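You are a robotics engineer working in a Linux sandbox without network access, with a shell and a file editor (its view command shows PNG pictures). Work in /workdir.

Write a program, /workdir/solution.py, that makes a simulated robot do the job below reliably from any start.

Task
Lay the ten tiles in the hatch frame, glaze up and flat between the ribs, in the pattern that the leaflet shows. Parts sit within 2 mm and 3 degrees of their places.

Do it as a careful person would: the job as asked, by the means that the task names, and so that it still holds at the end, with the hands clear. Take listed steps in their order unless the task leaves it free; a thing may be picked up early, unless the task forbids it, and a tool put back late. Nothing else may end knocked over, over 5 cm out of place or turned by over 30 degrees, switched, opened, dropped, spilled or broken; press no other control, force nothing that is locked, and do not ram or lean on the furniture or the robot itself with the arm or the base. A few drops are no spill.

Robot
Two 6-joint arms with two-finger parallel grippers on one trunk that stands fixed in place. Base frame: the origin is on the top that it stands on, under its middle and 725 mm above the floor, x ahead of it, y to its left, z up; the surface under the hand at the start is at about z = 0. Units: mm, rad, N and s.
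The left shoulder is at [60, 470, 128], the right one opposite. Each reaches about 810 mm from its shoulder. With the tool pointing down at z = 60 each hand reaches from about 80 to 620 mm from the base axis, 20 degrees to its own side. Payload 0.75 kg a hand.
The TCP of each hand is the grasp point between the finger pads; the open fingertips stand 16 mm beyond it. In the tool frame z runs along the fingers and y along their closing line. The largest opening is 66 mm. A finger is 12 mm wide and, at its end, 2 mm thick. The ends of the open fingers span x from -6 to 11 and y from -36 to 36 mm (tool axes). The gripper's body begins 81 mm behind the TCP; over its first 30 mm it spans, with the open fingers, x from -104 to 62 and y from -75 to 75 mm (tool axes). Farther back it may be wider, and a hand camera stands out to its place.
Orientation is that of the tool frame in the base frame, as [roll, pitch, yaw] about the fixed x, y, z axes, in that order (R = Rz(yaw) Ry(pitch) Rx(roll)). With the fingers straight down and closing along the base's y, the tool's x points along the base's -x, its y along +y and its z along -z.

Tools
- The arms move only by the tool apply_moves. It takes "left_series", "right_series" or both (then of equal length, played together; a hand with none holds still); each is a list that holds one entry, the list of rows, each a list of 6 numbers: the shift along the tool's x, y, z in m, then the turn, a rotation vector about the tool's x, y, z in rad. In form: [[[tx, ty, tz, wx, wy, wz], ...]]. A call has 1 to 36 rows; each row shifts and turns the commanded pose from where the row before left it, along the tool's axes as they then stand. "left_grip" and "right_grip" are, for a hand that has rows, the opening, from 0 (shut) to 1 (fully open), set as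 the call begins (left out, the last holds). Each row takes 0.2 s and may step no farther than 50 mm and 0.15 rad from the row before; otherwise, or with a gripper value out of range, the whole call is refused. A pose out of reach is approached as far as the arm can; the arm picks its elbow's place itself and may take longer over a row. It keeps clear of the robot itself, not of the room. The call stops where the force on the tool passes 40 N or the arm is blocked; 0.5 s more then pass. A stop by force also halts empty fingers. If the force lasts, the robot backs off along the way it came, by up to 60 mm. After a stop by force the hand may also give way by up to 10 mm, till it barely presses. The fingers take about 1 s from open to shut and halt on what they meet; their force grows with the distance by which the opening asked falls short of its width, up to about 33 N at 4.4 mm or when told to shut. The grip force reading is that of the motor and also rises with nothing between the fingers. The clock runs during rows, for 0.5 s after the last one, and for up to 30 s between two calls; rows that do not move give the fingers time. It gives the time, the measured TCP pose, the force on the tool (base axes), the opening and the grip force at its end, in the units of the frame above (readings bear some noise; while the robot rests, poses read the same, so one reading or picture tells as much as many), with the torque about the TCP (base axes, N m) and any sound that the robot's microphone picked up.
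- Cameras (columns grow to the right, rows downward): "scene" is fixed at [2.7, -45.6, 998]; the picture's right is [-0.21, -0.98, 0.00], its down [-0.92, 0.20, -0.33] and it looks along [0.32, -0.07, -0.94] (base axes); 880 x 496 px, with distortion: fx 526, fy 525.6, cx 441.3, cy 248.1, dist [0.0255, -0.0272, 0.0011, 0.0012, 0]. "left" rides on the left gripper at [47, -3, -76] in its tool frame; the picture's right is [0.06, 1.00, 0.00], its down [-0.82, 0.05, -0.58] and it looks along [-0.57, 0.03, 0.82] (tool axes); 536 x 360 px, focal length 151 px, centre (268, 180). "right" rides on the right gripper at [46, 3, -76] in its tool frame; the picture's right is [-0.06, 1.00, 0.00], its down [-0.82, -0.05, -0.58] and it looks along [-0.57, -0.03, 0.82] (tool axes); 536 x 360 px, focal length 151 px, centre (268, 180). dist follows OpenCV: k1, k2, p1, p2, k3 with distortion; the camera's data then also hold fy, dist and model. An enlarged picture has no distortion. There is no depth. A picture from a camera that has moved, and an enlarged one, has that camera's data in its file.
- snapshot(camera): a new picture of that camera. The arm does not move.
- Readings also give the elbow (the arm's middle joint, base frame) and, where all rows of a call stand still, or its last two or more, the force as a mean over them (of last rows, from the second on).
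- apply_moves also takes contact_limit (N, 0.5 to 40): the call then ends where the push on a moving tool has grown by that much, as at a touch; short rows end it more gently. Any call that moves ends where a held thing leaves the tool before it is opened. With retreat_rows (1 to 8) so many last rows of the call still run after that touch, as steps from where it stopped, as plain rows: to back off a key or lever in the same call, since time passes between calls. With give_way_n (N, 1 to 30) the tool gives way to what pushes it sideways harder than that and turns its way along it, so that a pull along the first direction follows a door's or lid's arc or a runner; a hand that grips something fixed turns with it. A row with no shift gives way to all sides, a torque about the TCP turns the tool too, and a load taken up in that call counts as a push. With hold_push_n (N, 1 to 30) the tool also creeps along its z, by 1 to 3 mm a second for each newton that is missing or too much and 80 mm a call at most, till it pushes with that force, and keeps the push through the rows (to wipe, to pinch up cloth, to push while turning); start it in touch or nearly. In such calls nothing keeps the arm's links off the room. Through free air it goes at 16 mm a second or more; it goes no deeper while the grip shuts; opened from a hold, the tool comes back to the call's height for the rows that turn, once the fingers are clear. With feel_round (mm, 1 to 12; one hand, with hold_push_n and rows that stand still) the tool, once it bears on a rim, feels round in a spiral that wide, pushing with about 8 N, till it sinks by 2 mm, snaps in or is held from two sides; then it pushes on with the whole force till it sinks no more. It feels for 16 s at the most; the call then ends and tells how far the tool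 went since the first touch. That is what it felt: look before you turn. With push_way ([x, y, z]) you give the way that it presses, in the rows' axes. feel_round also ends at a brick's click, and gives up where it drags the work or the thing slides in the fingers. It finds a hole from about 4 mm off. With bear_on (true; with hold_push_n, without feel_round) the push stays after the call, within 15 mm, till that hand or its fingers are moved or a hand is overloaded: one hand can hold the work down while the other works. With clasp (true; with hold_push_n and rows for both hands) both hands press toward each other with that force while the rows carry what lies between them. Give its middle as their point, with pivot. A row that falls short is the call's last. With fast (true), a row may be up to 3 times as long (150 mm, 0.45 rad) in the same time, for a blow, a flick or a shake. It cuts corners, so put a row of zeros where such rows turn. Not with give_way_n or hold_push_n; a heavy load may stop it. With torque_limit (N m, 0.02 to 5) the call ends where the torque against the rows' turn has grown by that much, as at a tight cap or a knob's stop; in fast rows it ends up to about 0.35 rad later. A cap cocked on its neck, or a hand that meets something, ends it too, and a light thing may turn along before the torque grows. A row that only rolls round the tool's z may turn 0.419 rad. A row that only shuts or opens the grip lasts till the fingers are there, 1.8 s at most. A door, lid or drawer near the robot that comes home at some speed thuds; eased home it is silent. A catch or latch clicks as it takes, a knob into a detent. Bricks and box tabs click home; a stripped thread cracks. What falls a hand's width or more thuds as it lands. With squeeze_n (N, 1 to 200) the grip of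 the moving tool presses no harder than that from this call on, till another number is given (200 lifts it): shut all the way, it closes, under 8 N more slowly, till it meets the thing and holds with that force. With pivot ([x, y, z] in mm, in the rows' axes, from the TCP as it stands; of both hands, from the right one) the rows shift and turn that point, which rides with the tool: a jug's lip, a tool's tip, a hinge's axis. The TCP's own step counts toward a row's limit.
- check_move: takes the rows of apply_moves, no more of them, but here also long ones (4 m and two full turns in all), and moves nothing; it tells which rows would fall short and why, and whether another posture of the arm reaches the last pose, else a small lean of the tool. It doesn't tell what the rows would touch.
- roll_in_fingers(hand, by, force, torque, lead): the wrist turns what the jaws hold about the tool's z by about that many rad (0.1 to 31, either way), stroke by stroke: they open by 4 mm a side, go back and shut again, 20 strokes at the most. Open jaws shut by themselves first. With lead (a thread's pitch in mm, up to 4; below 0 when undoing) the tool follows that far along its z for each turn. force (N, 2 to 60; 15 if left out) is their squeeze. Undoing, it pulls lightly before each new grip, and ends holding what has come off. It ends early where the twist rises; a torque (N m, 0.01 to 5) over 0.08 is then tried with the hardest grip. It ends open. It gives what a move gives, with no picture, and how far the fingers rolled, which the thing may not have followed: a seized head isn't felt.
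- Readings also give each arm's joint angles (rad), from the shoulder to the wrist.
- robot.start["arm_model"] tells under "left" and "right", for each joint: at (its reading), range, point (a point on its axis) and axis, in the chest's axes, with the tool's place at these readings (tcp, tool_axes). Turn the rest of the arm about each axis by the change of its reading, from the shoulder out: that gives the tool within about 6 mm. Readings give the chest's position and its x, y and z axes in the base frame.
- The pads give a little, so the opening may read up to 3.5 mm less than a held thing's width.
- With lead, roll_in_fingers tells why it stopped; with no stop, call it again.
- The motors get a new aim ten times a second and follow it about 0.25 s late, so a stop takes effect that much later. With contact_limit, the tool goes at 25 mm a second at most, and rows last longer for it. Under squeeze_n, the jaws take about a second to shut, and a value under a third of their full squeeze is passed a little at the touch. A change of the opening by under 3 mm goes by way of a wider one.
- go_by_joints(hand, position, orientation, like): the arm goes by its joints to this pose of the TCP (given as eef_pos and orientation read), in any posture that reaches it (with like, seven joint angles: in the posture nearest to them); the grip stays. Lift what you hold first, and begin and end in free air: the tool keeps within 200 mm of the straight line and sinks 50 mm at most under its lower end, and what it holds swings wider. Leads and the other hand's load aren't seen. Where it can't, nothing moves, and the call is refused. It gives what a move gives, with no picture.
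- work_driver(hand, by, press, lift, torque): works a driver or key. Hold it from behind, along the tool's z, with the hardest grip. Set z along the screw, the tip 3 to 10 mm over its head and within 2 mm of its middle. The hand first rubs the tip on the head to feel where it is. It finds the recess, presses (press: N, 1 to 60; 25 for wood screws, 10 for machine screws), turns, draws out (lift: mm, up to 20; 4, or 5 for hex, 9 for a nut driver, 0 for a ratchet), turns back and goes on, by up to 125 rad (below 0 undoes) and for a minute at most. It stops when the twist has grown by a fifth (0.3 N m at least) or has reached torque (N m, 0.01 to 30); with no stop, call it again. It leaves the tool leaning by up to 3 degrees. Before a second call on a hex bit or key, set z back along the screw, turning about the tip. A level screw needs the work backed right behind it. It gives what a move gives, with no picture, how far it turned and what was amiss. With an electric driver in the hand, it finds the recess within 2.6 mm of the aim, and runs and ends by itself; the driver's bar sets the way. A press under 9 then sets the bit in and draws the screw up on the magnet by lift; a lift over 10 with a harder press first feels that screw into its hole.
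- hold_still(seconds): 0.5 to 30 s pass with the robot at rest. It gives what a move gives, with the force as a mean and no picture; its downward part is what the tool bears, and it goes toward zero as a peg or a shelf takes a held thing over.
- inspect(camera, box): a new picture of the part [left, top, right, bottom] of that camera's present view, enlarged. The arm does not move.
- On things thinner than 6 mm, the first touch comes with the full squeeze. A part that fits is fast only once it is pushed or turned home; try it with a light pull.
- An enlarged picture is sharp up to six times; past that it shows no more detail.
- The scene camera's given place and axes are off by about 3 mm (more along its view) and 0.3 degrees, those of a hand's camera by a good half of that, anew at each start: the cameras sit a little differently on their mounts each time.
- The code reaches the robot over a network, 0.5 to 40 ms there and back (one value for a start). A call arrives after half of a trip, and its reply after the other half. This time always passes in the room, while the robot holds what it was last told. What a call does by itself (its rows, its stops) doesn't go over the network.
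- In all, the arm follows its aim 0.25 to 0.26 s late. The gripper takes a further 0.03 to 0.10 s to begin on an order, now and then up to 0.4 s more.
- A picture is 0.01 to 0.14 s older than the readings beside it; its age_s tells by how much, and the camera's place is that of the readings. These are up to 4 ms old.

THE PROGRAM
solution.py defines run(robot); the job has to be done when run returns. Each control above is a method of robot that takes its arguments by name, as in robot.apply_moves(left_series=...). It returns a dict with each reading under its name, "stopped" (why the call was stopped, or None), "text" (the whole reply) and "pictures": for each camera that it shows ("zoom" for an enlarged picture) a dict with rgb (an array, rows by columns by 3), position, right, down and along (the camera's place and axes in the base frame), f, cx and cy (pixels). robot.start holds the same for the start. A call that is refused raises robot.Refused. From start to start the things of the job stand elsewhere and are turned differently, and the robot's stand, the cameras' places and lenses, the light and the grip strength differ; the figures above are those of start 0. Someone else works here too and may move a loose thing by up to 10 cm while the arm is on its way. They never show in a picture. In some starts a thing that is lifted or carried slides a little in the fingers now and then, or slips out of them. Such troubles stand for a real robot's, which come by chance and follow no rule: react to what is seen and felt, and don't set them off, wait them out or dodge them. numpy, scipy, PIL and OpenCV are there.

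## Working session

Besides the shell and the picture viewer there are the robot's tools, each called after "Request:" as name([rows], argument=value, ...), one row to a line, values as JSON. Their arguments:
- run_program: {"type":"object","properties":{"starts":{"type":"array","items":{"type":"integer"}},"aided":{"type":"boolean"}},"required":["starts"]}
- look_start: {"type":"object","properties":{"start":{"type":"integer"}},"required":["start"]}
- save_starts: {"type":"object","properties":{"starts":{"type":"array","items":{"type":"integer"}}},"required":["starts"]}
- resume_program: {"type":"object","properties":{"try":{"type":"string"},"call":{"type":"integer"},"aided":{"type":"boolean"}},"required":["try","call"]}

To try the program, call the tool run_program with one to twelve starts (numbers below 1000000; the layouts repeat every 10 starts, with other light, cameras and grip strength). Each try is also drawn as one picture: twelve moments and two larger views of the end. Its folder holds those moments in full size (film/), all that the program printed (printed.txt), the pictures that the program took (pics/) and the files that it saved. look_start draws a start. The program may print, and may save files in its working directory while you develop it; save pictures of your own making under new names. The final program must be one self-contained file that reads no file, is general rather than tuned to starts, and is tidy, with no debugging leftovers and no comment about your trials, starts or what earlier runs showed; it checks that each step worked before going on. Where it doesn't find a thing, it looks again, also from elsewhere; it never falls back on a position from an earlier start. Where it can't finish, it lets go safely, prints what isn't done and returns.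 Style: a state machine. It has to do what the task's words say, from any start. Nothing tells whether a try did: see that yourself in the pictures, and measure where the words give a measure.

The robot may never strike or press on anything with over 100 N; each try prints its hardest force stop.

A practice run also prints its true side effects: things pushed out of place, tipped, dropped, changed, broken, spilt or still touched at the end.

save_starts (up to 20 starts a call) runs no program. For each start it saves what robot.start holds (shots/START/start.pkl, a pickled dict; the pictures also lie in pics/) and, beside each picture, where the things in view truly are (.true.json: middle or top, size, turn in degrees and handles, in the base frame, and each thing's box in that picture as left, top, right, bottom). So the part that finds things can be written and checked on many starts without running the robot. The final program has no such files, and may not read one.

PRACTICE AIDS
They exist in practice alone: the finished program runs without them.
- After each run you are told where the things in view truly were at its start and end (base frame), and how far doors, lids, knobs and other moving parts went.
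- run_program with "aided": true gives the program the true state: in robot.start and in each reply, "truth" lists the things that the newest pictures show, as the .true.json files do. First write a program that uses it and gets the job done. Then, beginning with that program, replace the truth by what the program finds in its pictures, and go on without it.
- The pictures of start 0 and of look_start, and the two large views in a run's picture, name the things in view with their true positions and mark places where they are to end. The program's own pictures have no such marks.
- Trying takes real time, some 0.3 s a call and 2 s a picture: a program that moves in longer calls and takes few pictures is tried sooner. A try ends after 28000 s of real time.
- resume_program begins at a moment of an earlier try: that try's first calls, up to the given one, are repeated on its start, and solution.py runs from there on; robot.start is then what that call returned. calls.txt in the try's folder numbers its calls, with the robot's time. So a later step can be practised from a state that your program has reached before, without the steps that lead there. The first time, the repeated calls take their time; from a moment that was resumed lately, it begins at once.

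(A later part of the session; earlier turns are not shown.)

```bash
cd /workdir; cat src/d_arm.py
```

```text
# ---------------------------------------------------------------- the arms

JOINTS = [0, 1, 3, 4, 5, 6]  # of the seven angles that are read, these move
OPEN = 66.0
WRIST = (0, 0, 216)  # in the hand's axes
REACH = 601.0  # of the wrist from the shoulder, with the elbow still a little bent
EASY_REACH = 580.0
NEAREST = 195.0  # to its own base that a hand travels
TRUNK = np.eye(4)
# In the hand's axes: points of gripper and wrist, and how far each must keep from the trunk's axis.
GUARDS = np.array([(x, side * y, z, distance) for side in (-1, 1) for x, y, z, distance in (
    (-2, 39, 42, 73), (-3, 55, 108, 57), (53, 5, 131, 32), (-95, 5, 171, 35), (-49, 13, 252, 45), (73, 9, 269, 10))])
TRAVEL = 45.0  # height of the fingertips on the way
CLOSE_VIEW = [103, 0, 433, 222]  # the part of a hand's picture that shows the work
TIP_VIEW = [198, 110, 338, 204]


def trunk_room(*hands):
    return min((np.linalg.norm(carry(hand, GUARDS[:, :3])[:, :2], axis=1) - GUARDS[:, 3]).min() for hand in hands)


def kept_off(target, post, distance):
    """The pose, shifted straight away from a post as far as it takes to keep a distance."""
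    outward = np.r_[target[:2, 3] - post[:2, 3], 0]
    return pose(outward * max(0, distance / np.linalg.norm(outward) - 1)) @ target


class Chain:
    """An arm's geometry as the robot gives it, from the joints to the hand."""

    def __init__(self, start, name):
        model, chest = start["arm_model"][name], np.array(start["chest position"], float)
        self.at = np.array(model["at"])[JOINTS]
        self.points = np.array(model["point"])[JOINTS] + chest
        self.axes = np.array(model["axis"], float)[JOINTS]
        self.axes /= np.linalg.norm(self.axes, axis=1)[:, None]
        self.limits = np.array(model["range"])[JOINTS]
        u, _, vt = np.linalg.svd(np.array(model["tool_axes"]).T)
        self.hand = pose(np.array(model["tcp"]) + chest, u @ vt) @ HAND

    def forward(self, q):
        """The hand's pose, and where each joint's axis lies and points."""
        T, points, axes = np.eye(4), [], []
        for point, axis, R in zip(self.points, self.axes, turn(self.axes * (q - self.at)[:, None])):
            points.append(carry(T, point))
            axes.append(T[:3, :3] @ axis)
            T = T @ pose(point - R @ point, R)
        return T @ self.hand, np.array(points), np.array(axes)

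    def jacobian(self, q, point=None):
        """Shift of a point that rides with the hand, and the hand's turn, for each joint."""
        T, points, axes = self.forward(q)
        point = T[:3, 3] if point is None else point
        return T, np.vstack([np.cross(axes, point - points).T, axes.T])

    def solve(self, target, q):
        """The joint angles near q for a pose of the hand; None if there are none."""
        weights = np.array([1, 1, 1, 300, 300, 300])
        for _ in range(40):
            T, J = self.jacobian(q)
            error = weights * np.r_[target[:3, 3] - T[:3, 3], turn_of(target[:3, :3] @ T[:3, :3].T)]
            if np.abs(error).max() < 0.005:
                return q
            J *= weights[:, None]
            step = np.linalg.solve(J.T @ J + 4 * np.eye(6), J.T @ error)
            q = q + step * min(1, 0.5 / np.abs(step).max())
        return None

    def posture(self, target, q):
        """Joint angles for any pose of the hand that points about downward, or None."""
        def bearing(T):
            return np.arctan2(*(T[:2, 3] - self.points[0, :2])[::-1])

        if np.linalg.norm(carry(target, WRIST) - self.points[1]) > REACH:
            return None
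        now, q = self.forward(q)[0], q.copy()
        swing = wrapped(bearing(target) - bearing(now))
        q[0] += np.sign(self.axes[0, 2]) * swing
        q[5] += np.sign(self.axes[5, 2]) * (yaw_of(target) - yaw_of(now) - swing)
        q = self.solve(target, q)
        return None if q is None else wrapped(q)

    def load(self, q):
        """A measure of the torque that the arm's weight puts on each joint."""
        T, points, axes = self.forward(q)
        masses = [((points[1] + points[2]) / 2, 2), ((points[2] + points[4]) / 2, 3),
                  (0.65 * points[4] + 0.35 * T[:3, 3], 6)]
        return np.array([sum(np.cross(UP, at - points[j]) @ axes[j] for at, reach in masses if j < reach)
                         for j in range(6)]) / 1000


class Calibration:
    """How the true joint angles differ from those read: an offset each and a bend under load.
    A Kalman filter learns both from the things that the hand's camera sees on the table."""

    def __init__(self, chain):
        self.chain = chain
        self.state = np.zeros(12)
        self.spread = np.diag(np.r_[0.02, 0.02, 0.03, 0.04, 0.05, 0.04, 0, 0.02, 0.04, 0.05, 0.05, 0] ** 2)

    def true(self, q):
        return q + self.state[:6] + self.state[6:] * self.chain.load(q)

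    def read(self, true):
        q = true - self.state[:6]
        for _ in range(2):
            q = q + true - self.true(q)
        return q

    def hand(self, q):
        return self.chain.forward(self.true(q))[0]

    def effect(self, q, place):
        """How a thing seen at `place` seems to move, in its own axes, with each state."""
        J = np.kron(np.eye(2), place[:3, :3].T) @ self.chain.jacobian(self.true(q), place[:3, 3])[1]
        return np.hstack([J, J * self.chain.load(q)])

    def doubt(self, q, place):
        J = self.effect(q, place)
        return J @ self.spread @ J.T + spread_of(1.0, 0.8, 0.008, 0.008)

    def learn(self, q, in_hand, place, spread):
        """A thing that lies at `place` was seen at `in_hand`, both together within `spread`."""
        self.spread = self.spread + np.diag(np.r_[np.full(6, 0.001), np.zeros(6)] ** 2)
        before, noise = self.state, spread + spread_of(0.7, 0.5, 0.005, 0.005)
        for _ in range(2):
            seen = self.hand(q) @ in_hand
            J = self.effect(q, seen)
            error = twist_of(inverse(seen) @ place) + J @ (self.state - before)
            S = J @ self.spread @ J.T + noise
            S = S + noise * max(0, error @ np.linalg.solve(S, error) / 8 - 1)
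            gain = self.spread @ J.T @ np.linalg.inv(S)
            self.state = before + gain @ error
        self.spread = self.spread - gain @ J @ self.spread


class Friction:
    """How far each joint comes to rest from its command. A Kalman filter learns it move by move.

    Its state is, in groups of six: the error of the commanded pose as it is kept here; each joint's
    sag under load; its dead band; the band's growth with load; its overshoot after a long way;
    and a remainder that holds only nearby."""

    NOISE = np.radians([0.1, 0.18, 0.25, 0.1, 0.14, 0.14])
    NEARBY = np.radians(0.15)

    def __init__(self, chain):
        self.chain, self.pivot = chain, None
        self.state = np.radians([[0] * 6, [0, 1.45, 0.9, 0, 0, 0], [0.16, 0.57, 0.55, 0.13, 0.15, 0.12],
                                 [0, 0.66, 0, 0, 0, 0], [0, 0.07, 0.15, 0, 0, 0], [0] * 6]).ravel()
        self.spread = np.diag(np.radians([[0] * 6, [0, 0.2, 0.5, 0, 0, 0], [0.04, 0.15, 0.1, 0.04, 0.04, 0.04],
                                          [0, 0.2, 0, 0, 0, 0], [0.05, 0.1, 0.1, 0.05, 0.05, 0.05],
                                          [0.15] * 6]).ravel() ** 2)

    def terms(self, q, change):
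        load, way = self.chain.load(q), np.clip(change / np.radians(0.02), -1, 1)
        parts = (load, -way, -way * np.abs(load), np.tanh(change / 0.1), np.ones(6))
        return np.hstack([np.diag(part) for part in parts])

    def command(self, q, change=np.zeros(6)):
        """The command that ends a change of the joints at q; without a change, that keeps them there."""
        return q - self.terms(q, change) @ self.state[6:]

    def doubt_command(self, hand, shift):
        self.pivot = hand[:3, 3]
        self.spread[:6], self.spread[:, :6] = 0, 0
        self.spread[:6, :6] = spread_of(shift, shift, 0.003 * shift, 0.003 * shift)

    def learn(self, start, q, end):
        """A move from `start` to q ended at `end`. Gives the correction of the commanded pose."""
        change, miss = q - start, end - q
        kept = np.r_[np.ones(30), np.full(6, np.exp(-np.abs(change).max() / 0.7 - 0.03))]
        self.state = self.state * kept
        self.spread = self.spread * np.outer(kept, kept) + np.diag(1 - kept ** 2) * self.NEARBY ** 2
        moved = (end - start) * np.sign(change) > np.radians(0.03)
        used = (np.abs(change) > np.radians(0.02)) & (moved | (miss * change < 0))
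        H = np.hstack([np.linalg.pinv(self.chain.jacobian(q, self.pivot)[1]), self.terms(q, change)])[used]
        S = H @ self.spread @ H.T + np.diag(self.NOISE[used] ** 2)
        S += np.diag(np.maximum(0, miss[used] ** 2 / 6 - np.diag(S)))
        gain = self.spread @ H.T @ np.linalg.inv(S)
        self.state, self.spread = self.state + gain @ miss[used], self.spread - gain @ H @ self.spread
        correction = pose(self.pivot) @ twist(self.state[:6]) @ pose(-self.pivot)
        self.state[:6] = 0
        return correction


class Halted(Exception):
    """The robot ended a move early."""


class Arm:
    """Moves one hand to poses in the base frame, and takes its pictures.

    The joints stick: each trails its command by a band of friction. A move therefore aims that
    far past its end and then relaxes to the middle of the band, where the joint stays put."""

    def __init__(self, robot, name):
        self.robot, self.name = robot, name
        self.chain = Chain(robot.start, name)
        self.calibration, self.friction = Calibration(self.chain), Friction(self.chain)
        self.shoulder = pose(self.chain.points[1])
        self.note(robot.start)
        self.command = self.chain.forward(self.friction.command(self.q))[0]
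        self.friction.doubt_command(self.command, 3.0)
        self.lens = Picture(robot.start["pictures"][name])
        self.mount = inverse(self.hand()) @ self.lens.place
        self.knows_fingers = False

    def note(self, reply):
        tool = pose(reply[self.name + "_eef_pos"],
                    Rotation.from_euler("xyz", reply[self.name + "_orientation"]).as_matrix())
        rough = np.array(reply[self.name + "_joint angles"])[JOINTS]
        exact = self.chain.solve(tool @ HAND, rough)
        self.q = rough if exact is None else exact
        self.gap = reply[self.name + "_finger_gap"]

    def hand(self):
        return self.calibration.hand(self.q)

    def camera(self):
        return self.hand() @ self.mount

    def look(self, box=CLOSE_VIEW):
        if box is None:
            picture = Picture(self.robot.snapshot(camera=self.name)["pictures"][self.name])
        else:
            picture = Picture(self.robot.inspect(camera=self.name, box=box)["pictures"]["zoom"])
        hide_fingers(picture, self.mount, self.gap)
        return picture

    def look_toward(self, point, points):
        """A close view that lies as far toward a point as it can while it still holds some others."""
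        wanted, *kept = self.lens.project(inverse(self.camera()), [point, *points])[:, 0]
        width = CLOSE_VIEW[2] - CLOSE_VIEW[0]
        left = np.clip(wanted - width / 2, max(kept) + 12 - width, min(kept) - 12)
        left = int(np.clip(left, 0, self.lens.rgb.shape[1] - width))
        return self.look([left, CLOSE_VIEW[1], left + width, CLOSE_VIEW[3]])

    def find_fingers(self):
        """Measures where the camera truly sits, from the open fingertips in its picture."""
        if self.knows_fingers or self.gap < OPEN - 2:
            return
        picture = self.look(TIP_VIEW)
        picture.hidden[:] = False
        fit = fit_fingers(picture, self.mount, OPEN)
        if sound(fit, 0.88, 30):
            self.mount, self.knows_fingers = inverse(fit.pose), True

    def joints(self, target, margin=0.03):
        """The readings at which the hand is at `target`, or None if it can't get there."""
        true = self.chain.posture(target, self.calibration.true(self.q))
        if true is None:
            return None
        q = self.calibration.read(true)
        inside = (q > self.chain.limits[:, 0] + margin) & (q < self.chain.limits[:, 1] - margin)
        return q if inside.all() else None

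    def play(self, poses, opening=None):
        """Commands the hand, as the readings know it, through some poses."""
        rows = []
        for target in poses:
            step = twist_of(inverse(self.command @ inverse(HAND)) @ target @ inverse(HAND))
            count = int(max(np.linalg.norm(step[:3]) / 49, np.linalg.norm(step[3:]) / 0.148)) + 1
            for k in range(count):
                shift = turn(-step[3:] * k / count) @ step[:3] / count
                rows.append([*map(float, shift / 1000), *map(float, step[3:] / count)])
            self.command = target
        grip = {} if opening is None else {self.name + "_grip": float(np.clip(opening / OPEN, 0, 1))}
        for part in np.array_split(np.array(rows), (len(rows) + 35) // 36):
            reply = self.robot.apply_moves(**{self.name + "_series": [part.tolist()]}, **grip)
            self.note(reply)
            if reply["stopped"] or "out of reach" in reply["text"]:
                self.halt(reply["stopped"] or "a pose was out of reach")

    def halt(self, reason):
        """After a move that was cut short, the robot counts its rows from where the hand is."""
        self.command = self.chain.forward(self.q)[0]
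        self.friction.doubt_command(self.command, 7.0)
        raise Halted(reason)

    def grip(self, opening):
        self.play([self.command] * (2 + int(abs(opening - self.gap) / 12)), opening)

    def way_to(self, q, speed):
        """Commands that lead to the readings q in a straight line that keeps off the arm's base and the trunk."""
        change = q - self.q
        ends = [self.chain.forward(k)[0] for k in (self.q, q)]
        length = np.linalg.norm(ends[1][:3, 3] - ends[0][:3, 3])
        count = int(max(length / speed, np.abs(change).max() / 0.55) * 1.25 / 0.2) + 1
        poses = []
        for share in np.sin(np.arange(1, count + 1) / count * np.pi / 2) ** 1.5:
            between = self.q + share * change
            point = pose(ends[0][:3, 3] + share * (ends[1][:3, 3] - ends[0][:3, 3]))
            for post, berth in ((self.shoulder, 250), (TRUNK, 230)):
                point = kept_off(point, post, min(berth, *(apart(end, post) for end in ends)))
            aim = self.chain.forward(self.friction.command(between, change))[0]
            aim[:3, 3] += point[:3, 3] - self.chain.forward(between)[0][:3, 3]
            poses.append(aim)
        return poses + poses[-1:]

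    def drive(self, q, speed=170.0, opening=None, touching=False):
        start = self.q
        self.play(self.way_to(q, speed) + [self.chain.forward(self.friction.command(q))[0]], opening)
        if np.linalg.norm((self.chain.forward(self.q)[0] - self.chain.forward(q)[0])[:3, 3]) > 28:
            self.friction = Friction(self.chain)
            self.halt("the hand ended far from its aim")
        if not touching:
            self.command = self.friction.learn(start, q, self.q) @ self.command

    def aim(self, target):
        q = self.joints(target)
        if q is None:
            raise Halted("out of reach")
        return q

    def go(self, target, speed=170.0, opening=None, touching=False):
        self.drive(self.aim(target), speed, opening, touching)

    def rub(self, target, strokes):
        """Presses on the way to `target` and swings the wrist, which draws the fingertips about."""
        q = self.aim(target)
        pressing = self.friction.command(q, q - self.q)
        J = self.chain.jacobian(self.calibration.true(q))[1][:2, 3:5]
        swings = [np.r_[0, 0, 0, np.linalg.solve(J, stroke), 0] for stroke in strokes]
        self.play(self.way_to(q, 20) + [self.chain.forward(pressing + swing)[0] for swing in swings])

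    def draw(self, target, shift):
        """Presses on the way to `target`, and keeps pressing while the hand goes on by a shift."""
        way = [self.aim(pose(share * shift) @ target) for share in np.linspace(0, 1, 9)]
        aims = [self.chain.forward(self.friction.command(q, q - before))[0] for before, q in zip(way, way[1:])]
        self.play(self.way_to(way[0], 20) + aims + aims[-1:])

    def error(self, target):
        hand = self.hand()
        return np.r_[target[:3, 3] - hand[:3, 3], turn_of(target[:3, :3] @ hand[:3, :3].T)]

    def is_at(self, target, shift, height, tilt, yaw):
        return (np.abs(self.error(target)) < [shift, shift, height, tilt, tilt, yaw]).all()

    def settle(self, target, shift, height, tilt=0.015, yaw=0.005, tries=8):
        """Corrects toward the given bounds of `target`; False if something holds the hand up.
        The wrist has the least friction, so the big joints move only where they must."""
        bounds = np.array([shift, shift, height, tilt, tilt, yaw])
        friction, first = copy(self.friction), self.error(target) / bounds
        for moves in range(tries):
            error = self.error(target) / bounds
            if np.abs(error).max() < 1:
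                break
            if moves >= 2 and first[2] < -1 and error[2] < min(-1, 0.75 * first[2]):
                self.friction = friction
                return False
            J = self.chain.jacobian(self.calibration.true(self.q))[1] / bounds[:, None]
            weights = np.array([5, 5, 2, 1, 1, 5])
            for big in ([], [0], [1], [2], [0, 1], [0, 2], [1, 2], [0, 1, 2]):
                moving, change = big + [3, 4, 5], np.zeros(6)
                change[moving] = np.linalg.lstsq(weights[:, None] * J[:, moving], weights * error, None)[0]
                if np.abs(error - J @ change).max() < 0.8:
                    break
            self.drive(self.q + np.clip(change, -0.1, 0.1), 40)
        return True

    def rise(self, height, leeway=4.0):
        """Lifts the fingertips to a height, drawing in where the arm is too short for that."""
        hand = self.hand()
        if hand[2, 3] < height - leeway:
            self.go(self.within_reach(raised(hand, height - hand[2, 3])), 120)

    def within_reach(self, target):
        target = target.copy()
        wrist = carry(target, WRIST) - self.shoulder[:3, 3]
        allowed = np.sqrt((REACH - 3) ** 2 - wrist[2] ** 2)
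        target[:2, 3] -= wrist[:2] * max(0, 1 - allowed / np.linalg.norm(wrist[:2]))
        return target

    def in_the_open(self, target):
        """The nearest pose in reach at which the hand can turn without meeting its own base or the trunk."""
        berth = 150 * (1 + np.hypot(*target[:2, 2]))
        for _ in range(4):
            target = self.within_reach(kept_off(kept_off(target, self.shoulder, NEAREST), TRUNK, berth))
        return target

    def off_trunk(self, target):
        """The nearest pose that clears the trunk, both truly and as the robot reckons."""
        q = self.joints(target)
        read = np.eye(4) if q is None else inverse(target) @ self.chain.forward(q)[0]
        while trunk_room(target, target @ read) < 6:
            target = kept_off(target, TRUNK, apart(target, TRUNK) + 3)
        return self.within_reach(target)

    def leaning(self, target):
        """The pose, leant a little about the fingertips where that spares the arm a full stretch."""
        wrist = carry(target, WRIST) - self.shoulder[:3, 3]
        angle = np.clip((np.linalg.norm(wrist) - EASY_REACH) / WRIST[2], 0, 0.07)
        axis = np.cross(wrist, UP) / np.linalg.norm(wrist[:2])
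        return pose(target[:3, 3], turn(angle * axis) @ target[:3, :3])

    def travel(self, target, opening=None):
        """Goes to `target` over everything that lies on the table."""
        unsure = 2.5 * np.sqrt(self.calibration.doubt(self.q, flat(*target[:2, 3], 0))[2, 2])
        clear = TRAVEL + unsure
        if apart(self.hand(), target) > 25:
            self.rise(clear, 8)
        if apart(self.hand(), self.in_the_open(self.hand())) > 10:
            self.go(self.in_the_open(self.hand()), 120)
        target = kept_off(self.within_reach(raised(target, max(0, clear - target[2, 3]))), self.shoulder, NEAREST)
        self.go(self.in_the_open(target), opening=opening)
        if apart(self.off_trunk(target), self.in_the_open(target)) > 8:
            self.go(self.off_trunk(target), 80)
```

```bash
cd /workdir; cat dev/verify027.py; cat dev/ends.py; cat dev/exp_drag.py; ls runs | tail -30; ls runs/031*3170*
```

```text
import numpy as np
E={
1500:[(294,-190,-88),(339,-241,-88),(232,-140,-88),(262,-269,-178),(309,-112,2),(285,-165,1),(286,-216,-178),(234,-205,2),(323,-164,-88),(235,-231,-178),(350,-163,-88)],
2741:[(279,-132,-95),(319,-187,-95),(223,-75,-94),(238,-206,175),(303,-56,-5),(273,-105,-5),(269,-157,-96),(218,-139,-5),(311,-108,85),(216,-166,-5),(338,-111,85)],
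3982:[(315,-111,-101),(348,-171,-101),(265,-49,79),(347,-38,-11),(266,-181,169),(311,-84,-10),(301,-135,169),(253,-112,-11),(349,-91,79),(248,-138,170),(374,-96,79)],
5123:[(288,-176,-110),(312,-240,-110),(249,-107,-110),(331,-109,160),(229,-237,160),(289,-149,-20),(272,-198,-20),(227,-168,-20),(219,-192,-20),(326,-162,-110),(350,-171,70)],
6364:[(359,73,-124),(366,6,-124),(338,149,-124),(286,28,-34),(417,127,-34),(366,98,146),(337,57,146),(301,96,146),(287,74,146),(398,77,-124),(420,63,-124)],
8505:[(305,-189,-94),(344,-244,-94),(248,-133,-94),(265,-264,176),(328,-113,-4),(298,-163,-94),(295,-215,-94),(244,-198,-4),(242,-224,-4),(337,-166,-94),(364,-167,86)],
11746:[(329,67,-102),(361,7,78),(282,130,78),(279,-2,-12),(363,139,168),(327,94,-103),(315,43,168),(390,80,-102),(262,42,-12),(365,85,78),(268,67,-12)],
23987:[(321,-71,-87),(367,-120,-87),(258,-23,93),(291,-151,3),(333,7,3),(311,-46,3),(313,-98,-177),(261,-87,3),(349,-43,-87),(263,-113,3),(375,-42,-87)],
45128:[(351,-144,-98),(298,-85,82),(387,-201,82),(306,-216,-8),(379,-69,-8),(346,-117,-9),(339,-168,-98),(290,-148,-8),(384,-121,-98),(286,-174,173),(410,-126,83)],
67369:[(335,-117,-92),(377,-170,-92),(276,-64,88),(354,-40,-2),(298,-194,-1),(327,-91,-2),(325,-142,-92),(274,-129,178),(366,-92,-92),(274,-154,179),(392,-93,88)],
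120450:[(294,-190,-88),(339,-241,-89),(232,-140,92),(262,-269,-178),(309,-112,2),(285,-165,-88),(286,-216,-88),(234,-205,-179),(323,-164,-88),(234,-231,-178),(350,-163,-88)],
555553:[(287,-179,-110),(311,-242,-110),(248,-109,-110),(330,-111,160),(228,-240,160),(288,-152,-20),(271,-200,-20),(227,-170,-20),(218,-194,-20),(324,-165,-110),(350,-173,70)]}
S=[("yellow",26,0,0),("blue",-26,0,0),("black",-26,65,0),("red",-26,39,0),("red",39,-52,90),("black",13,-52,90),("teal",52,52,0),("teal",-52,-52,0),("cream",-78,26,90),("cream",78,-26,90)]
for s,e in E.items():
    a=np.radians(e[0][2]); R=np.array([[np.cos(a),-np.sin(a)],[np.sin(a),np.cos(a)]]); c=np.array(e[0][:2])-8.5*R[:,1]
    d=[];an=[];names=[];used=set()
    for t in e[1:]:
        p=R.T@(np.array(t[:2])-c); k=min(range(10),key=lambda k:np.hypot(*(p-S[k][1:3]))); used.add(k)
        per=90 if k<2 else 180
        d.append(np.hypot(*(p-S[k][1:3]))); an.append(abs((t[2]-e[0][2]-S[k][3]+per/2)%per-per/2)); names.append(S[k][0])
    print(s,len(used),'max off %.1f mm'%max(d),'max turn %.0f'%max(an),np.round(d,1),' '.join(names))
from replay import *
# ends.py RUNPREFIX: the leaflet and the finished frame of each try
ims=[]
for r in sorted(glob.glob('/workdir/runs/%s*'%sys.argv[1])):
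    fs=sorted(glob.glob(r+'/pics/*_scene.png'),key=lambda f:int(os.path.basename(f).split('_')[0]))
    F=None
    for k,g in enumerate(fs[1:]+fs[:1]):
        d=json.load(open(g[:-3]+'json')); d['rgb']=cv2.imread(g)[...,::-1]; p=Picture(d); F=Plan(p,p.place,None).frame()
        if F is not None: break
        print(r,os.path.basename(g),'no frame')
    f=fs[1]
    if F is None: F=flat(300,-120,0)
    im=cv2.imread(f)
    u=p.project(inverse(p.place),[(660,F[1,3]-70,133)])[0].astype(int); x=int(np.clip(u[0]-130,0,620)); y=int(np.clip(u[1]-125,0,246))
    a=cv2.resize(im[y:y+250,x:x+260],None,fx=1.6,fy=1.6,interpolation=cv2.INTER_CUBIC)
    e=cv2.imread(sorted(glob.glob(r+'/film/*'))[-1]); v=p.project(inverse(p.place),[F[:3,3]])[0]*640/880+(0,19.5); x,y=(v-60).astype(int)
    b=cv2.resize(e[y:y+120,x:x+120],(240,240),interpolation=cv2.INTER_CUBIC); b=cv2.copyMakeBorder(b,80,80,0,0,0)
    im=np.hstack([a,b]); cv2.putText(im,r[14:],(420,20),0,.6,(255,255,255)); ims.append(im)
cv2.imwrite('/workdir/v/a.png',grid(ims,3))

# ======== development: drags tiles about (toward an arm's base, or far out), then lets the program fetch them
RNG=np.random.default_rng(int(time.time())); SP={'goal':None,'n':0,'done':set(),'last':None}
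def near_truth(P):
    T=NOW['truth']; T=T['things'] if isinstance(T,dict) else T
    t=min((t for t in T if 'tile' in t['name']),key=lambda t:apart(pose(t['centre']),P)); return np.array(t['centre']),t['yaw'],t['tilt']
_draw=Arm.draw
def draw(self,target,shift):
    a=near_truth(target); f0=np.array(NOW['force_'+self.name]); _draw(self,target,shift); f=np.array(NOW['force_'+self.name]); e=-self.error(pose(shift)@target)[:3]
    self.look(); b=near_truth(pose(shift/2)@target)
    say('   DRAWN r=%.0f lean %.2f'%(apart(target,self.shoulder),np.arccos(target[2,2])),'wanted',shift[:2],'got',(b[0]-a[0])[:2],'turn',(b[1]-a[1]+45)%90-45,'tilt',b[2],'hand-target',e,'force',f0,f)
Arm.draw=draw
_pick=World.best_pick
def best_pick(w,arms,slot):
    SP['goal']=None
    r=_pick(w,arms,slot)
    if r is None or slot in SP['done'] or w.is_astray(r[1]) or r[1].colour not in GLAZES: return r
    t=r[1]; arm=min(arms,key=lambda a:apart(a.shoulder,t.place)); d=apart(arm.shoulder,t.place); u=np.r_[(t.place-arm.shoulder)[:2,3]/d,0]
    if d<380:
        step=[s for s in range(70,14,-4) if np.linalg.norm(footprint(t.colour,pose(-s*u)@t.place)[:,:2]-arm.shoulder[:2,3],axis=1).min()>106]; step=-step[0] if step else 0
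    elif RNG.random()<.4 and d>500 and t.place[0,3]<545 and abs(t.place[1,3])<330: step=min(60,650-d)
    else: step=0
    if abs(step)>14 and SP['n']<4:
        P=pose(step*u)@t.place
        if min(w.room(footprint(t.colour,pose(step*k*u)@t.place),t).min() for k in (.3,.6,1))>8:
            c,g=min(((w.pick_cost(arm,t,g)+strain(arm,P@g.hand),g) for g in pokes()),key=lambda x:x[0])
            if c<110: SP['goal']=P; SP['n']+=1; NOW['job'].attempts[slot]=0; say('SPOIL drag',d,step); return arm,t,g,False
    SP['done'].add(slot); SP['n']=0
    return r
World.best_pick=best_pick
_place=World.drag_place
def drag_place(w,arm,tile,poke):
    if SP['goal'] is None: say('   RESCUE',tile.colour,'r=%.0f'%apart(tile.place,arm.shoulder)); return _place(w,arm,tile,poke)
    return pose(np.r_[(SP['goal']-tile.place)[:2,3],0])@tile.place
World.drag_place=drag_place

_cost=World.pick_cost
def pick_cost(w,arm,tile,grip): return _cost(w,arm,tile,grip)+100*(grip.width>0 and apart(tile.place,arm.shoulder)<195)
World.pick_cost=pick_cost
029_start6364
029_start67369
030_start1500
030_start23987
030_start2741
030_start45128
030_start5123
030_start555553
030_start6364
030_start67369
031_start15632
031_start204518
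031_start27803
031_start3170
031_start381729
031_start41954
031_start58115
031_start612340
031_start73296
031_start8421
031_start874651
031_start96487
032_start11746
032_start45128
032_start8421
033_start11746
033_start1500
033_start45128
033_start5123
033_start6364
calls.txt
film
film.png
pics
printed.txt
solution.py
```

```bash
cd /workdir; ls runs/033_start1500; grep -n "RESCUE\|SPOIL\|DRAWN" runs/033_start1500/log.txt | head -60; cat dev/foot.py
```

```text
calls.txt
film
film.png
log.pkl
log.txt
pics
printed.txt
solution.py
24:  27    82 SPOIL drag 368.52507190563415 -70
33:  34   106    DRAWN r=365 lean 0.00 wanted [-41.2  52.6] got [-38.  49.] turn 0.0 tilt 0 hand-target [ 1.8 -2.8  3.2] force [-1.5  2.3 -2.9] [  8.4 -10.6   1.6]
37:  36   108 SPOIL drag 298.52507190563415 -70
46:  43   118    DRAWN r=302 lean 0.00 wanted [-45.6  57.5] got [-43.  55.] turn 0.0 tilt 0 hand-target [ 2.5 -1.7  3.3] force [-3.7  5.  -4.1] [  7.  -10.3   3. ]
50:  45   121 SPOIL drag 228.52507190563415 -70
58:  51   131    DRAWN r=231 lean 0.00 wanted [-45.1  56.6] got [-41.  48.] turn 0.0 tilt 0 hand-target [ 4.4 -7.   2.5] force [-2.3  1.8 -3.3] [  9.4 -11.5   5.6]
62:  53   134 SPOIL drag 158.52507190563415 -26
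71:  60   144    DRAWN r=166 lean 0.25 wanted [-18.9  27.2] got [-14.  22.] turn 0.0 tilt 0 hand-target [ 3.2 -3.7  2.1] force [-2.8  1.9 -0.5] [  9.5 -10.4   4.1]
80:  65   151    RESCUE yellow r=138
84:  69   159    DRAWN r=138 lean 0.25 wanted [ 25.  -43.3] got [ 24. -42.] turn 0.0 tilt 0 hand-target [-1.6  1.8  1.8] force [-1.8  0.1 -1.6] [-8.3 15.4 16.3]
92:  73   164    RESCUE yellow r=187
96:  77   172    DRAWN r=187 lean 0.00 wanted [  0. -50.] got [  3. -50.] turn 0.0 tilt 0 hand-target [1.9 0.3 2.5] force [-0.5 -2.7 -3.2] [-2.9 15.  12.7]
161: 119   234    RESCUE blue r=155
165: 123   242    DRAWN r=155 lean 0.25 wanted [50.  0.] got [49. -1.] turn 0.0 tilt 0 hand-target [-2.3  0.3  3.3] force [-2.6  0.4 -1.5] [-19.1   0.7  19.6]
230: 157   287 SPOIL drag 320.5413539536514 -70
238: 164   305    DRAWN r=326 lean 0.00 wanted [-74.7 -14.6] got [-70. -13.] turn 1.0 tilt 0 hand-target [4.8 1.3 4.4] force [-5.2 -2.1 -3.5] [13.4  2.2  4.2]
242: 166   307 SPOIL drag 250.54135395365142 -70
251: 172   320    DRAWN r=251 lean 0.00 wanted [-70.4  -4.1] got [-67.  -4.] turn 0.0 tilt 0 hand-target [4.  1.1 2.4] force [ 1.7  1.1 -1.9] [13.1  0.  -0.8]
331: 247   564    RESCUE black r=184
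348: 249   570    RESCUE black r=184
365: 251   576    RESCUE black r=184
382: 253   582    RESCUE black r=184
429: 259   609    RESCUE black r=184
446: 261   614    RESCUE black r=184
572: 304   713 SPOIL drag 371.125042279337 -70
583: 313   732    DRAWN r=364 lean 0.00 wanted [-22.7  58.5] got [-21.  56.] turn 0.0 tilt 0 hand-target [ 1.4 -1.7  3.3] force [ 1.6 -6.3  0.4] [  6.4 -12.4   0.4]
587: 315   734 SPOIL drag 301.125042279337 -70
595: 321   742    DRAWN r=304 lean 0.00 wanted [-24.   68.6] got [-23.  63.] turn 0.0 tilt 0 hand-target [ 1.6 -2.9  3. ] force [-1.3  1.8 -2. ] [  6.3 -10.9   2.1]
599: 323   745 SPOIL drag 231.125042279337 -70
607: 329   753    DRAWN r=236 lean 0.00 wanted [-23.2  71. ] got [-21.  66.] turn 0.0 tilt 0 hand-target [ 2.3 -4.8  2.7] force [-0.8  4.7 -2.6] [  2.5 -13.1   0.8]
611: 331   756 SPOIL drag 161.12504227933704 -42
620: 338   766    DRAWN r=165 lean 0.50 wanted [-15.7  43.3] got [-13.  35.] turn 0.0 tilt 0 hand-target [ 4.2 -7.4  2.4] force [-0.8  1.  -0.4] [  7.9 -13.8  11.6]
629: 343   773    RESCUE red r=126
633: 347   782    DRAWN r=126 lean 0.50 wanted [ 25.  -43.3] got [ 22. -39.] turn 0.0 tilt 1 hand-target [-2.9  4.9  1.8] force [-1.8  3.4  1.2] [-9.1 15.  17.2]
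642: 352   789    RESCUE red r=172
669: 381   876    RESCUE red r=176
673: 385   884    DRAWN r=176 lean 0.00 wanted [ -0. -50.] got [  2. -50.] turn 0.0 tilt 0 hand-target [1.6 0.1 3.1] force [-0.1 -0.1 -0.6] [-1.9 17.9 18. ]
853: 496  1057 SPOIL drag 230.41453630425593 -66
861: 502  1067    DRAWN r=234 lean 0.01 wanted [-59.4 -37.5] got [-51. -31.] turn 0.0 tilt 0 hand-target [8.2 5.6 3.1] force [ 2.1  0.6 -4.5] [13.6  9.7  7.9]
1009: 605  1223    RESCUE teal r=170
1032: 624  1262    RESCUE teal r=175
1055: 644  1302    RESCUE teal r=177
1059: 648  1308    DRAWN r=177 lean 0.01 wanted [43.3 25. ] got [43. 24.] turn 0.0 tilt 0 hand-target [-0.2  0.5  2.7] force [ 0.6  1.7 -0.3] [-14.8  -6.7  13.9]
1374: 796  1518    RESCUE black r=186
1378: 800  1526    DRAWN r=186 lean 0.25 wanted [43.3 25. ] got [43. 22.] turn 0.0 tilt 1 hand-target [-0.9 -2.2  2.7] force [-5.2 -3.6 -2.6] [-13.   -8.   11.7]

# ======== development logging
import pickle,time,traceback
np.set_printoptions(precision=1, suppress=True, linewidth=200)
FITS=[]; DRIVES=[]; NOW={'call':0,'clock':0,'truth':None,'job':None,'state':''}; OUT=open('log.txt','w'); DEG=np.r_[1,1,1,57.3,57.3,57.3]
def say(*a): print('%4d %5.0f'%(NOW['call'],NOW['clock']),*a,file=OUT,flush=True)
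class Proxy:
    def __init__(s,r): s.r=r; s.start=r.start; s.Refused=r.Refused
    def __getattr__(s,n):
        f=getattr(s.r,n)
        def g(**k):
            NOW['call']+=1; r=f(**k); NOW['clock']=r.get('clock',NOW['clock'])
            for h in('left','right'): NOW['force_'+h]=r.get(h+'_force',NOW.get('force_'+h))
            if r.get('truth'): NOW['truth']=r['truth']
            for p in r.get('pictures',{}).values(): p['call']=NOW['call']
            if r.get('stopped'): say('  STOPPED',r['stopped'])
            for l in r.get('text','').split('\n'):
                if 'sound' in l or 'heard' in l or 'short' in l: say('  TEXT',l[:300])
            return r
        return g
_pi=Picture.__init__
def pi(s,d): _pi(s,d); s.call=d.get('call',0)
Picture.__init__=pi
def wrapfit(name):
    f=globals()[name]
    def g(picture,*a):
        r=f(picture,*a); start=a[1] if name=='fit_tile' else a[0] if name=='fit_frame' else inverse(a[0])
        FITS.append(dict(name=name,call=picture.call,state=NOW['state'],hidden=np.packbits(picture.hidden),args=[[tuple(t) for t in x] if isinstance(x,list) else x for x in a],fit=tuple(r),slot=SLOTS.index(NOW['job'].slot) if NOW['job'].slot else -1,mount=NOW['job'].arm.mount,camera=NOW['job'].arm.camera(),truth=NOW['truth'],q=NOW['job'].arm.q,arm=NOW['job'].arm.name))
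        say('   ',name[4:],'%d/%d'%(r.agree,r.seen),'moved',twist_of(inverse(start)@r.pose)*DEG); return r
    globals()[name]=g
for n in ('fit_tile','fit_frame','fit_fingers'): wrapfit(n)
_offset=offset
def offset(c,p,g):
    r=_offset(c,p,g)
    if NOW['state']!='check': say('   offset %.2f %.1f %.1f'%r,twist_of(inverse(g)@p)*DEG)
    return r
_surprise=surprise
def surprise(T,E,S):
    r=_surprise(T,E,S)
    if r>10: say('   surprise %.1f'%r,twist_of(inverse(E)@T)*DEG,'sd',np.sqrt(np.diag(S))*DEG)
    return r
def true_tile(job):
    if not NOW['truth']: return ''
    T=NOW['truth']; T=T['things'] if isinstance(T,dict) else T
    F=[t for t in T if 'frame' in t['name']]; tiles=[t for t in T if 'tile' in t['name']]
    if not F or not tiles: return ''
    F=flat(*F[0]['centre'][:2],np.radians(F[0]['yaw']))@pose((0,-8.5,0))
    if F[:3,0]@job.world.frame[:3,0]<0: F=F@pose((0,8.5,0))@flat(0,0,np.pi)@pose((0,-8.5,0))
    G=F@slot_pose(job.slot); t=min(tiles,key=lambda t:apart(pose(t['centre']),G))
    return 'TRUE %s tilt %s z %s at %s'%(job.slot.colour,t['tilt'],t['foot_top_z'],carry(inverse(G),t['centre'])[:2])
_drive=Arm.drive
def drive(self,q,*a,**k):
    q0=self.q.copy(); tr=self.friction.state.copy(); _drive(self,q,*a,**k); DRIVES.append((NOW['call'],NOW['state'],self.name,q0,q,self.q.copy(),tr))
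    A,B,C=(self.chain.forward(x)[0] for x in (q,self.q,q0)); say('      drive',self.name[0],A[:3,3]-C[:3,3],'miss',B[:3,3]-A[:3,3],'at',self.hand()[:3,3],'gap',self.gap)
Arm.drive=drive
_rub=Arm.rub
def rub(self,target,strokes):
    _rub(self,target,strokes); say('      rubbed: hand-target',-self.error(target)[:3],'force',NOW.get('force_'+self.name))
Arm.rub=rub
_settle=Arm.settle
def settle(self,target,*a,**k):
    e=self.error(target); r=_settle(self,target,*a,**k); say('     settle' if r else '     BLOCKED',e*DEG,'->',self.error(target)*DEG); return r
Arm.settle=settle
_ml=Job.measure_laid
def measure_laid(self):
    r=_ml(self); say('   verdict %d %.1f %.1f %.1f'%(r[2],*_offset(self.slot.colour,r[0],self.goal))); return r
Job.measure_laid=measure_laid
def wrapstate(n):
    f=getattr(Job,n)
    def g(self):
        NOW['job']=self; NOW['state']=n; extra=''
        if n=='approach': extra='%s %s <%s> %s r=%.0f direct=%s width %s grip %s'%(self.slot,self.arm.name,self.tile.colour,self.tile.place[:3,3],apart(self.tile.place,self.arm.shoulder),self.direct,self.grip.width,twist_of(self.grip.hand)*DEG)
        if n in('carry_over','set_down','lay'): extra='hand in tile %s gap %.1f'%(twist_of(inverse(self.held))*DEG,self.arm.gap)
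        if n=='topple': extra='foot %s height %s'%(twist_of(self.standing[0])*DEG,self.standing[1])
        if n in('topple','approach','grasp') and NOW['truth']: extra+=' ODD %s'%[(t['name'][:6],t['centre'],t['yaw'],t['tilt']) for t in (NOW['truth']['things'] if isinstance(NOW['truth'],dict) else NOW['truth']) if t['tilt']>3 and 'tile' in t['name']]
        if n in('calibrate','list_tiles'): extra='loose %d frame %s'%(len(self.world.loose),twist_of(self.world.frame)*DEG)
        say(n.upper(),extra)
        try: r=f(self)
        except Halted: raise
        except Exception: say('EXCEPTION',traceback.format_exc()); print(traceback.format_exc()[-500:]); raise
        if n=='list_tiles':
            T=NOW['truth']; T=(T['things'] if isinstance(T,dict) else T) or []
            say('   LISTED',[(t.colour,*np.round(t.place[:2,3]).astype(int).tolist()) for t in self.world.loose])
        if n=='revisit': say('   REVISITED',self.slot.colour,self.slot.x,self.slot.y,self.arm.name)
        if n=='check': say('  ',true_tile(self),'rubs',self.rubs[self.slot],'->',r.__name__,'SEATED' if self.slot in self.seated else 'NO')
        return r
    g.__name__=n; setattr(Job,n,g)
for n in 'list_tiles seek_tile survey calibrate choose approach grasp set_down carry_over seek_frame lay set_back check revisit recover review finish rub_in turn_over topple let_go drag'.split():
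    if hasattr(Job,n): wrapstate(n)
def run(robot):
    t0=time.time()
    try: Job(Proxy(robot)).run()
    except Exception: say(traceback.format_exc()); print(traceback.format_exc()[-600:])
    finally: pickle.dump((FITS,DRIVES),open('log.pkl','wb')); say('real %.0f cpu %.0f'%(time.time()-t0,time.process_time()))
```

```bash
cd /workdir; sed -n 225,470p runs/033_start1500/log.txt | cut -c1-230 | grep -v "drive\|    tile\|settle"
```

```text
 155   281 SEEK_TILE 
 157   287 CHOOSE 
 157   287 SPOIL drag 320.5413539536514 -70
 157   287 APPROACH Slot(colour='black', x=-26, y=65, yaw=0) right <black> [ 379.7 -447.2    0. ] r=321 direct=False width 0 grip [ 0.  0. 10.  0.  0. 60.] ODD []
 160   298 DRAG 
 164   305    DRAWN r=326 lean 0.00 wanted [-74.7 -14.6] got [-70. -13.] turn 1.0 tilt 0 hand-target [4.8 1.3 4.4] force [-5.2 -2.1 -3.5] [13.4  2.2  4.2]
 166   307 CHOOSE 
 166   307 SPOIL drag 250.54135395365142 -70
 166   307 APPROACH Slot(colour='black', x=-26, y=65, yaw=0) right <black> [ 309.9 -452.1   -0.3] r=251 direct=False width 0 grip [  0.   0.  10.   0.   0. -30.] ODD []
 168   313 DRAG 
 172   320    DRAWN r=251 lean 0.00 wanted [-70.4  -4.1] got [-67.  -4.] turn 0.0 tilt 0 hand-target [4.  1.1 2.4] force [ 1.7  1.1 -1.9] [13.1  0.  -0.8]
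 174   322 CHOOSE 
 174   322 APPROACH Slot(colour='black', x=-26, y=65, yaw=0) right <black> [ 281.5 -347.5    4. ] r=253 direct=False width 0 grip [  0.   0.  10.   0.   0. 120.] ODD []
 177   328 SEEK_TILE 
 181   341 SURVEY 
 183   345 CALIBRATE loose 7 frame [ 285.1 -189.2    0.     0.     0.   -88. ]
 183   345 LIST_TILES loose 7 frame [ 285.1 -189.2    0.     0.     0.   -88. ]
 199   396    LISTED [('black', 241, -464), ('red', 176, 118), ('red', 393, -342), ('teal', 261, -357), ('teal', 514, 94), ('cream', 469, -465), ('cream', 258, -13), ('black', 370, -388)]
 199   396 CHOOSE 
 199   396 APPROACH Slot(colour='black', x=-26, y=65, yaw=0) right <black> [ 370. -388.   -2.] r=321 direct=True width 23 grip [  0.   0.   5.   0.   0. 180.] ODD []
 202   412 SURVEY 
 204   418 CALIBRATE loose 8 frame [ 285.1 -189.2    0.     0.     0.   -88. ]
 204   418 LIST_TILES loose 8 frame [ 285.1 -189.2    0.     0.     0.   -88. ]
 220   469    LISTED [('black', 241, -464), ('red', 177, 118), ('red', 376, -342), ('teal', 261, -357), ('teal', 513, 93), ('cream', 469, -465), ('cream', 256, -14), ('black', 486, -312)]
 220   469 CHOOSE 
 220   469 APPROACH Slot(colour='black', x=-26, y=65, yaw=0) right <black> [ 486. -312.   -2.] r=454 direct=True width 23 grip [  0.   0.   5.   0.   0. 180.] ODD []
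 223   487 SEEK_TILE 
 227   498 SURVEY 
 229   502 CALIBRATE loose 7 frame [ 285.1 -189.2    0.     0.     0.   -88. ]
 229   502 LIST_TILES loose 7 frame [ 285.1 -189.2    0.     0.     0.   -88. ]
 245   553    LISTED [('black', 241, -464), ('red', 177, 118), ('red', 392, -341), ('teal', 261, -357), ('teal', 513, 93), ('cream', 469, -465), ('cream', 256, -15), ('black', 248, -446)]
 245   553 CHOOSE 
 245   553 APPROACH Slot(colour='black', x=-26, y=65, yaw=0) right <black> [ 241.4 -463.7    0. ] r=182 direct=False width 0 grip [  0.   0.  10.   0.   0. -30.] ODD []
 247   564     frame 0/0 moved [0. 0. 0. 0. 0. 0.]
 247   564     frame 0/0 moved [0. 0. 0. 0. 0. 0.]
 247   564     frame 0/0 moved [0. 0. 0. 0. 0. 0.]
 247   564     frame 0/0 moved [0. 0. 0. 0. 0. 0.]
 247   564 DRAG 
 247   564    RESCUE black r=184
 247   564 CHOOSE 
 247   564 APPROACH Slot(colour='black', x=-26, y=65, yaw=0) right <black> [ 243.5 -456.3    0.6] r=184 direct=False width 0 grip [ 0.  0. 10.  0.  0.  0.] ODD []
 249   570     frame 0/0 moved [0. 0. 0. 0. 0. 0.]
 249   570     frame 0/1 moved [0. 0. 0. 0. 0. 0.]
 249   570     frame 0/1 moved [0. 0. 0. 0. 0. 0.]
 249   570     frame 0/1 moved [0. 0. 0. 0. 0. 0.]
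 249   570 DRAG 
 249   570    RESCUE black r=184
 249   570 CHOOSE 
 249   570 APPROACH Slot(colour='black', x=-26, y=65, yaw=0) right <black> [ 243.6 -456.3    0.8] r=184 direct=False width 0 grip [ 0.  0. 10.  0.  0. 30.] ODD []
 251   576     frame 0/0 moved [0. 0. 0. 0. 0. 0.]
 251   576     frame 0/0 moved [0. 0. 0. 0. 0. 0.]
 251   576     frame 0/0 moved [0. 0. 0. 0. 0. 0.]
 251   576     frame 0/1 moved [0. 0. 0. 0. 0. 0.]
 251   576 DRAG 
 251   576    RESCUE black r=184
 251   576 CHOOSE 
 251   576 APPROACH Slot(colour='black', x=-26, y=65, yaw=0) right <black> [ 243.7 -456.1    0.4] r=184 direct=False width 0 grip [  0.   0.  10.   0.   0. -30.] ODD []
 253   582     frame 0/0 moved [0. 0. 0. 0. 0. 0.]
 253   582     frame 0/0 moved [0. 0. 0. 0. 0. 0.]
 253   582     frame 0/0 moved [0. 0. 0. 0. 0. 0.]
 253   582     frame 0/0 moved [0. 0. 0. 0. 0. 0.]
 253   582 DRAG 
 253   582    RESCUE black r=184
 253   582 CHOOSE 
 253   582 APPROACH Slot(colour='black', x=-26, y=65, yaw=0) right <black> [ 243.2 -456.4    1.2] r=184 direct=False width 0 grip [  0.   0.  10.   0.   0. 150.] ODD []
 255   594     frame 0/0 moved [0. 0. 0. 0. 0. 0.]
 255   594     frame 0/2 moved [0. 0. 0. 0. 0. 0.]
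 255   594     frame 0/2 moved [0. 0. 0. 0. 0. 0.]
 255   594     frame 0/2 moved [0. 0. 0. 0. 0. 0.]
 255   594 CHOOSE 
 255   594 APPROACH Slot(colour='black', x=-26, y=65, yaw=0) right <black> [ 245.4 -454.2    7.2] r=186 direct=True width 23 grip [0. 0. 5. 0. 0. 0.] ODD []
 257   604     frame 0/0 moved [0. 0. 0. 0. 0. 0.]
 257   604     frame 0/3 moved [0. 0. 0. 0. 0. 0.]
 257   604     frame 0/1 moved [0. 0. 0. 0. 0. 0.]
 257   604     frame 0/1 moved [0. 0. 0. 0. 0. 0.]
 257   604 CHOOSE 
 257   604 APPROACH Slot(colour='black', x=-26, y=65, yaw=0) right <black> [ 243.5 -456.3    0.7] r=184 direct=False width 0 grip [ 0.  0. 10.  0.  0.  0.] ODD []
 259   609     frame 0/0 moved [0. 0. 0. 0. 0. 0.]
 259   609     frame 0/0 moved [0. 0. 0. 0. 0. 0.]
 259   609     frame 0/1 moved [0. 0. 0. 0. 0. 0.]
 259   609     frame 0/1 moved [0. 0. 0. 0. 0. 0.]
 259   609 DRAG 
 259   609    RESCUE black r=184
 259   609 CHOOSE 
 259   609 APPROACH Slot(colour='black', x=-26, y=65, yaw=0) right <black> [ 243.7 -456.2    0.7] r=184 direct=False width 0 grip [ 0.  0. 10.  0.  0. 30.] ODD []
 261   614     frame 0/0 moved [0. 0. 0. 0. 0. 0.]
 261   614     frame 0/0 moved [0. 0. 0. 0. 0. 0.]
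 261   614     frame 0/1 moved [0. 0. 0. 0. 0. 0.]
 261   614     frame 0/1 moved [0. 0. 0. 0. 0. 0.]
 261   614 DRAG 
 261   614    RESCUE black r=184
 261   614 CHOOSE 
 261   614 APPROACH Slot(colour='black', x=-26, y=65, yaw=0) right <black> [ 243.2 -456.1    1.3] r=184 direct=False width 0 grip [  0.   0.  10.   0.   0. 150.] ODD []
 263   624     frame 0/0 moved [0. 0. 0. 0. 0. 0.]
 263   624     frame 0/2 moved [0. 0. 0. 0. 0. 0.]
 263   624     frame 0/2 moved [0. 0. 0. 0. 0. 0.]
 263   624     frame 0/2 moved [0. 0. 0. 0. 0. 0.]
 263   624 CHOOSE 
 263   624 APPROACH Slot(colour='black', x=-26, y=65, yaw=0) right <black> [ 250.4 -454.7   16.7] r=191 direct=True width 23 grip [0. 0. 5. 0. 0. 0.] ODD []
 265   634     frame 0/0 moved [0. 0. 0. 0. 0. 0.]
 265   634     frame 3/6 moved [-1.3  0.   0.6 -0.2 -0.2 -0.3]
```

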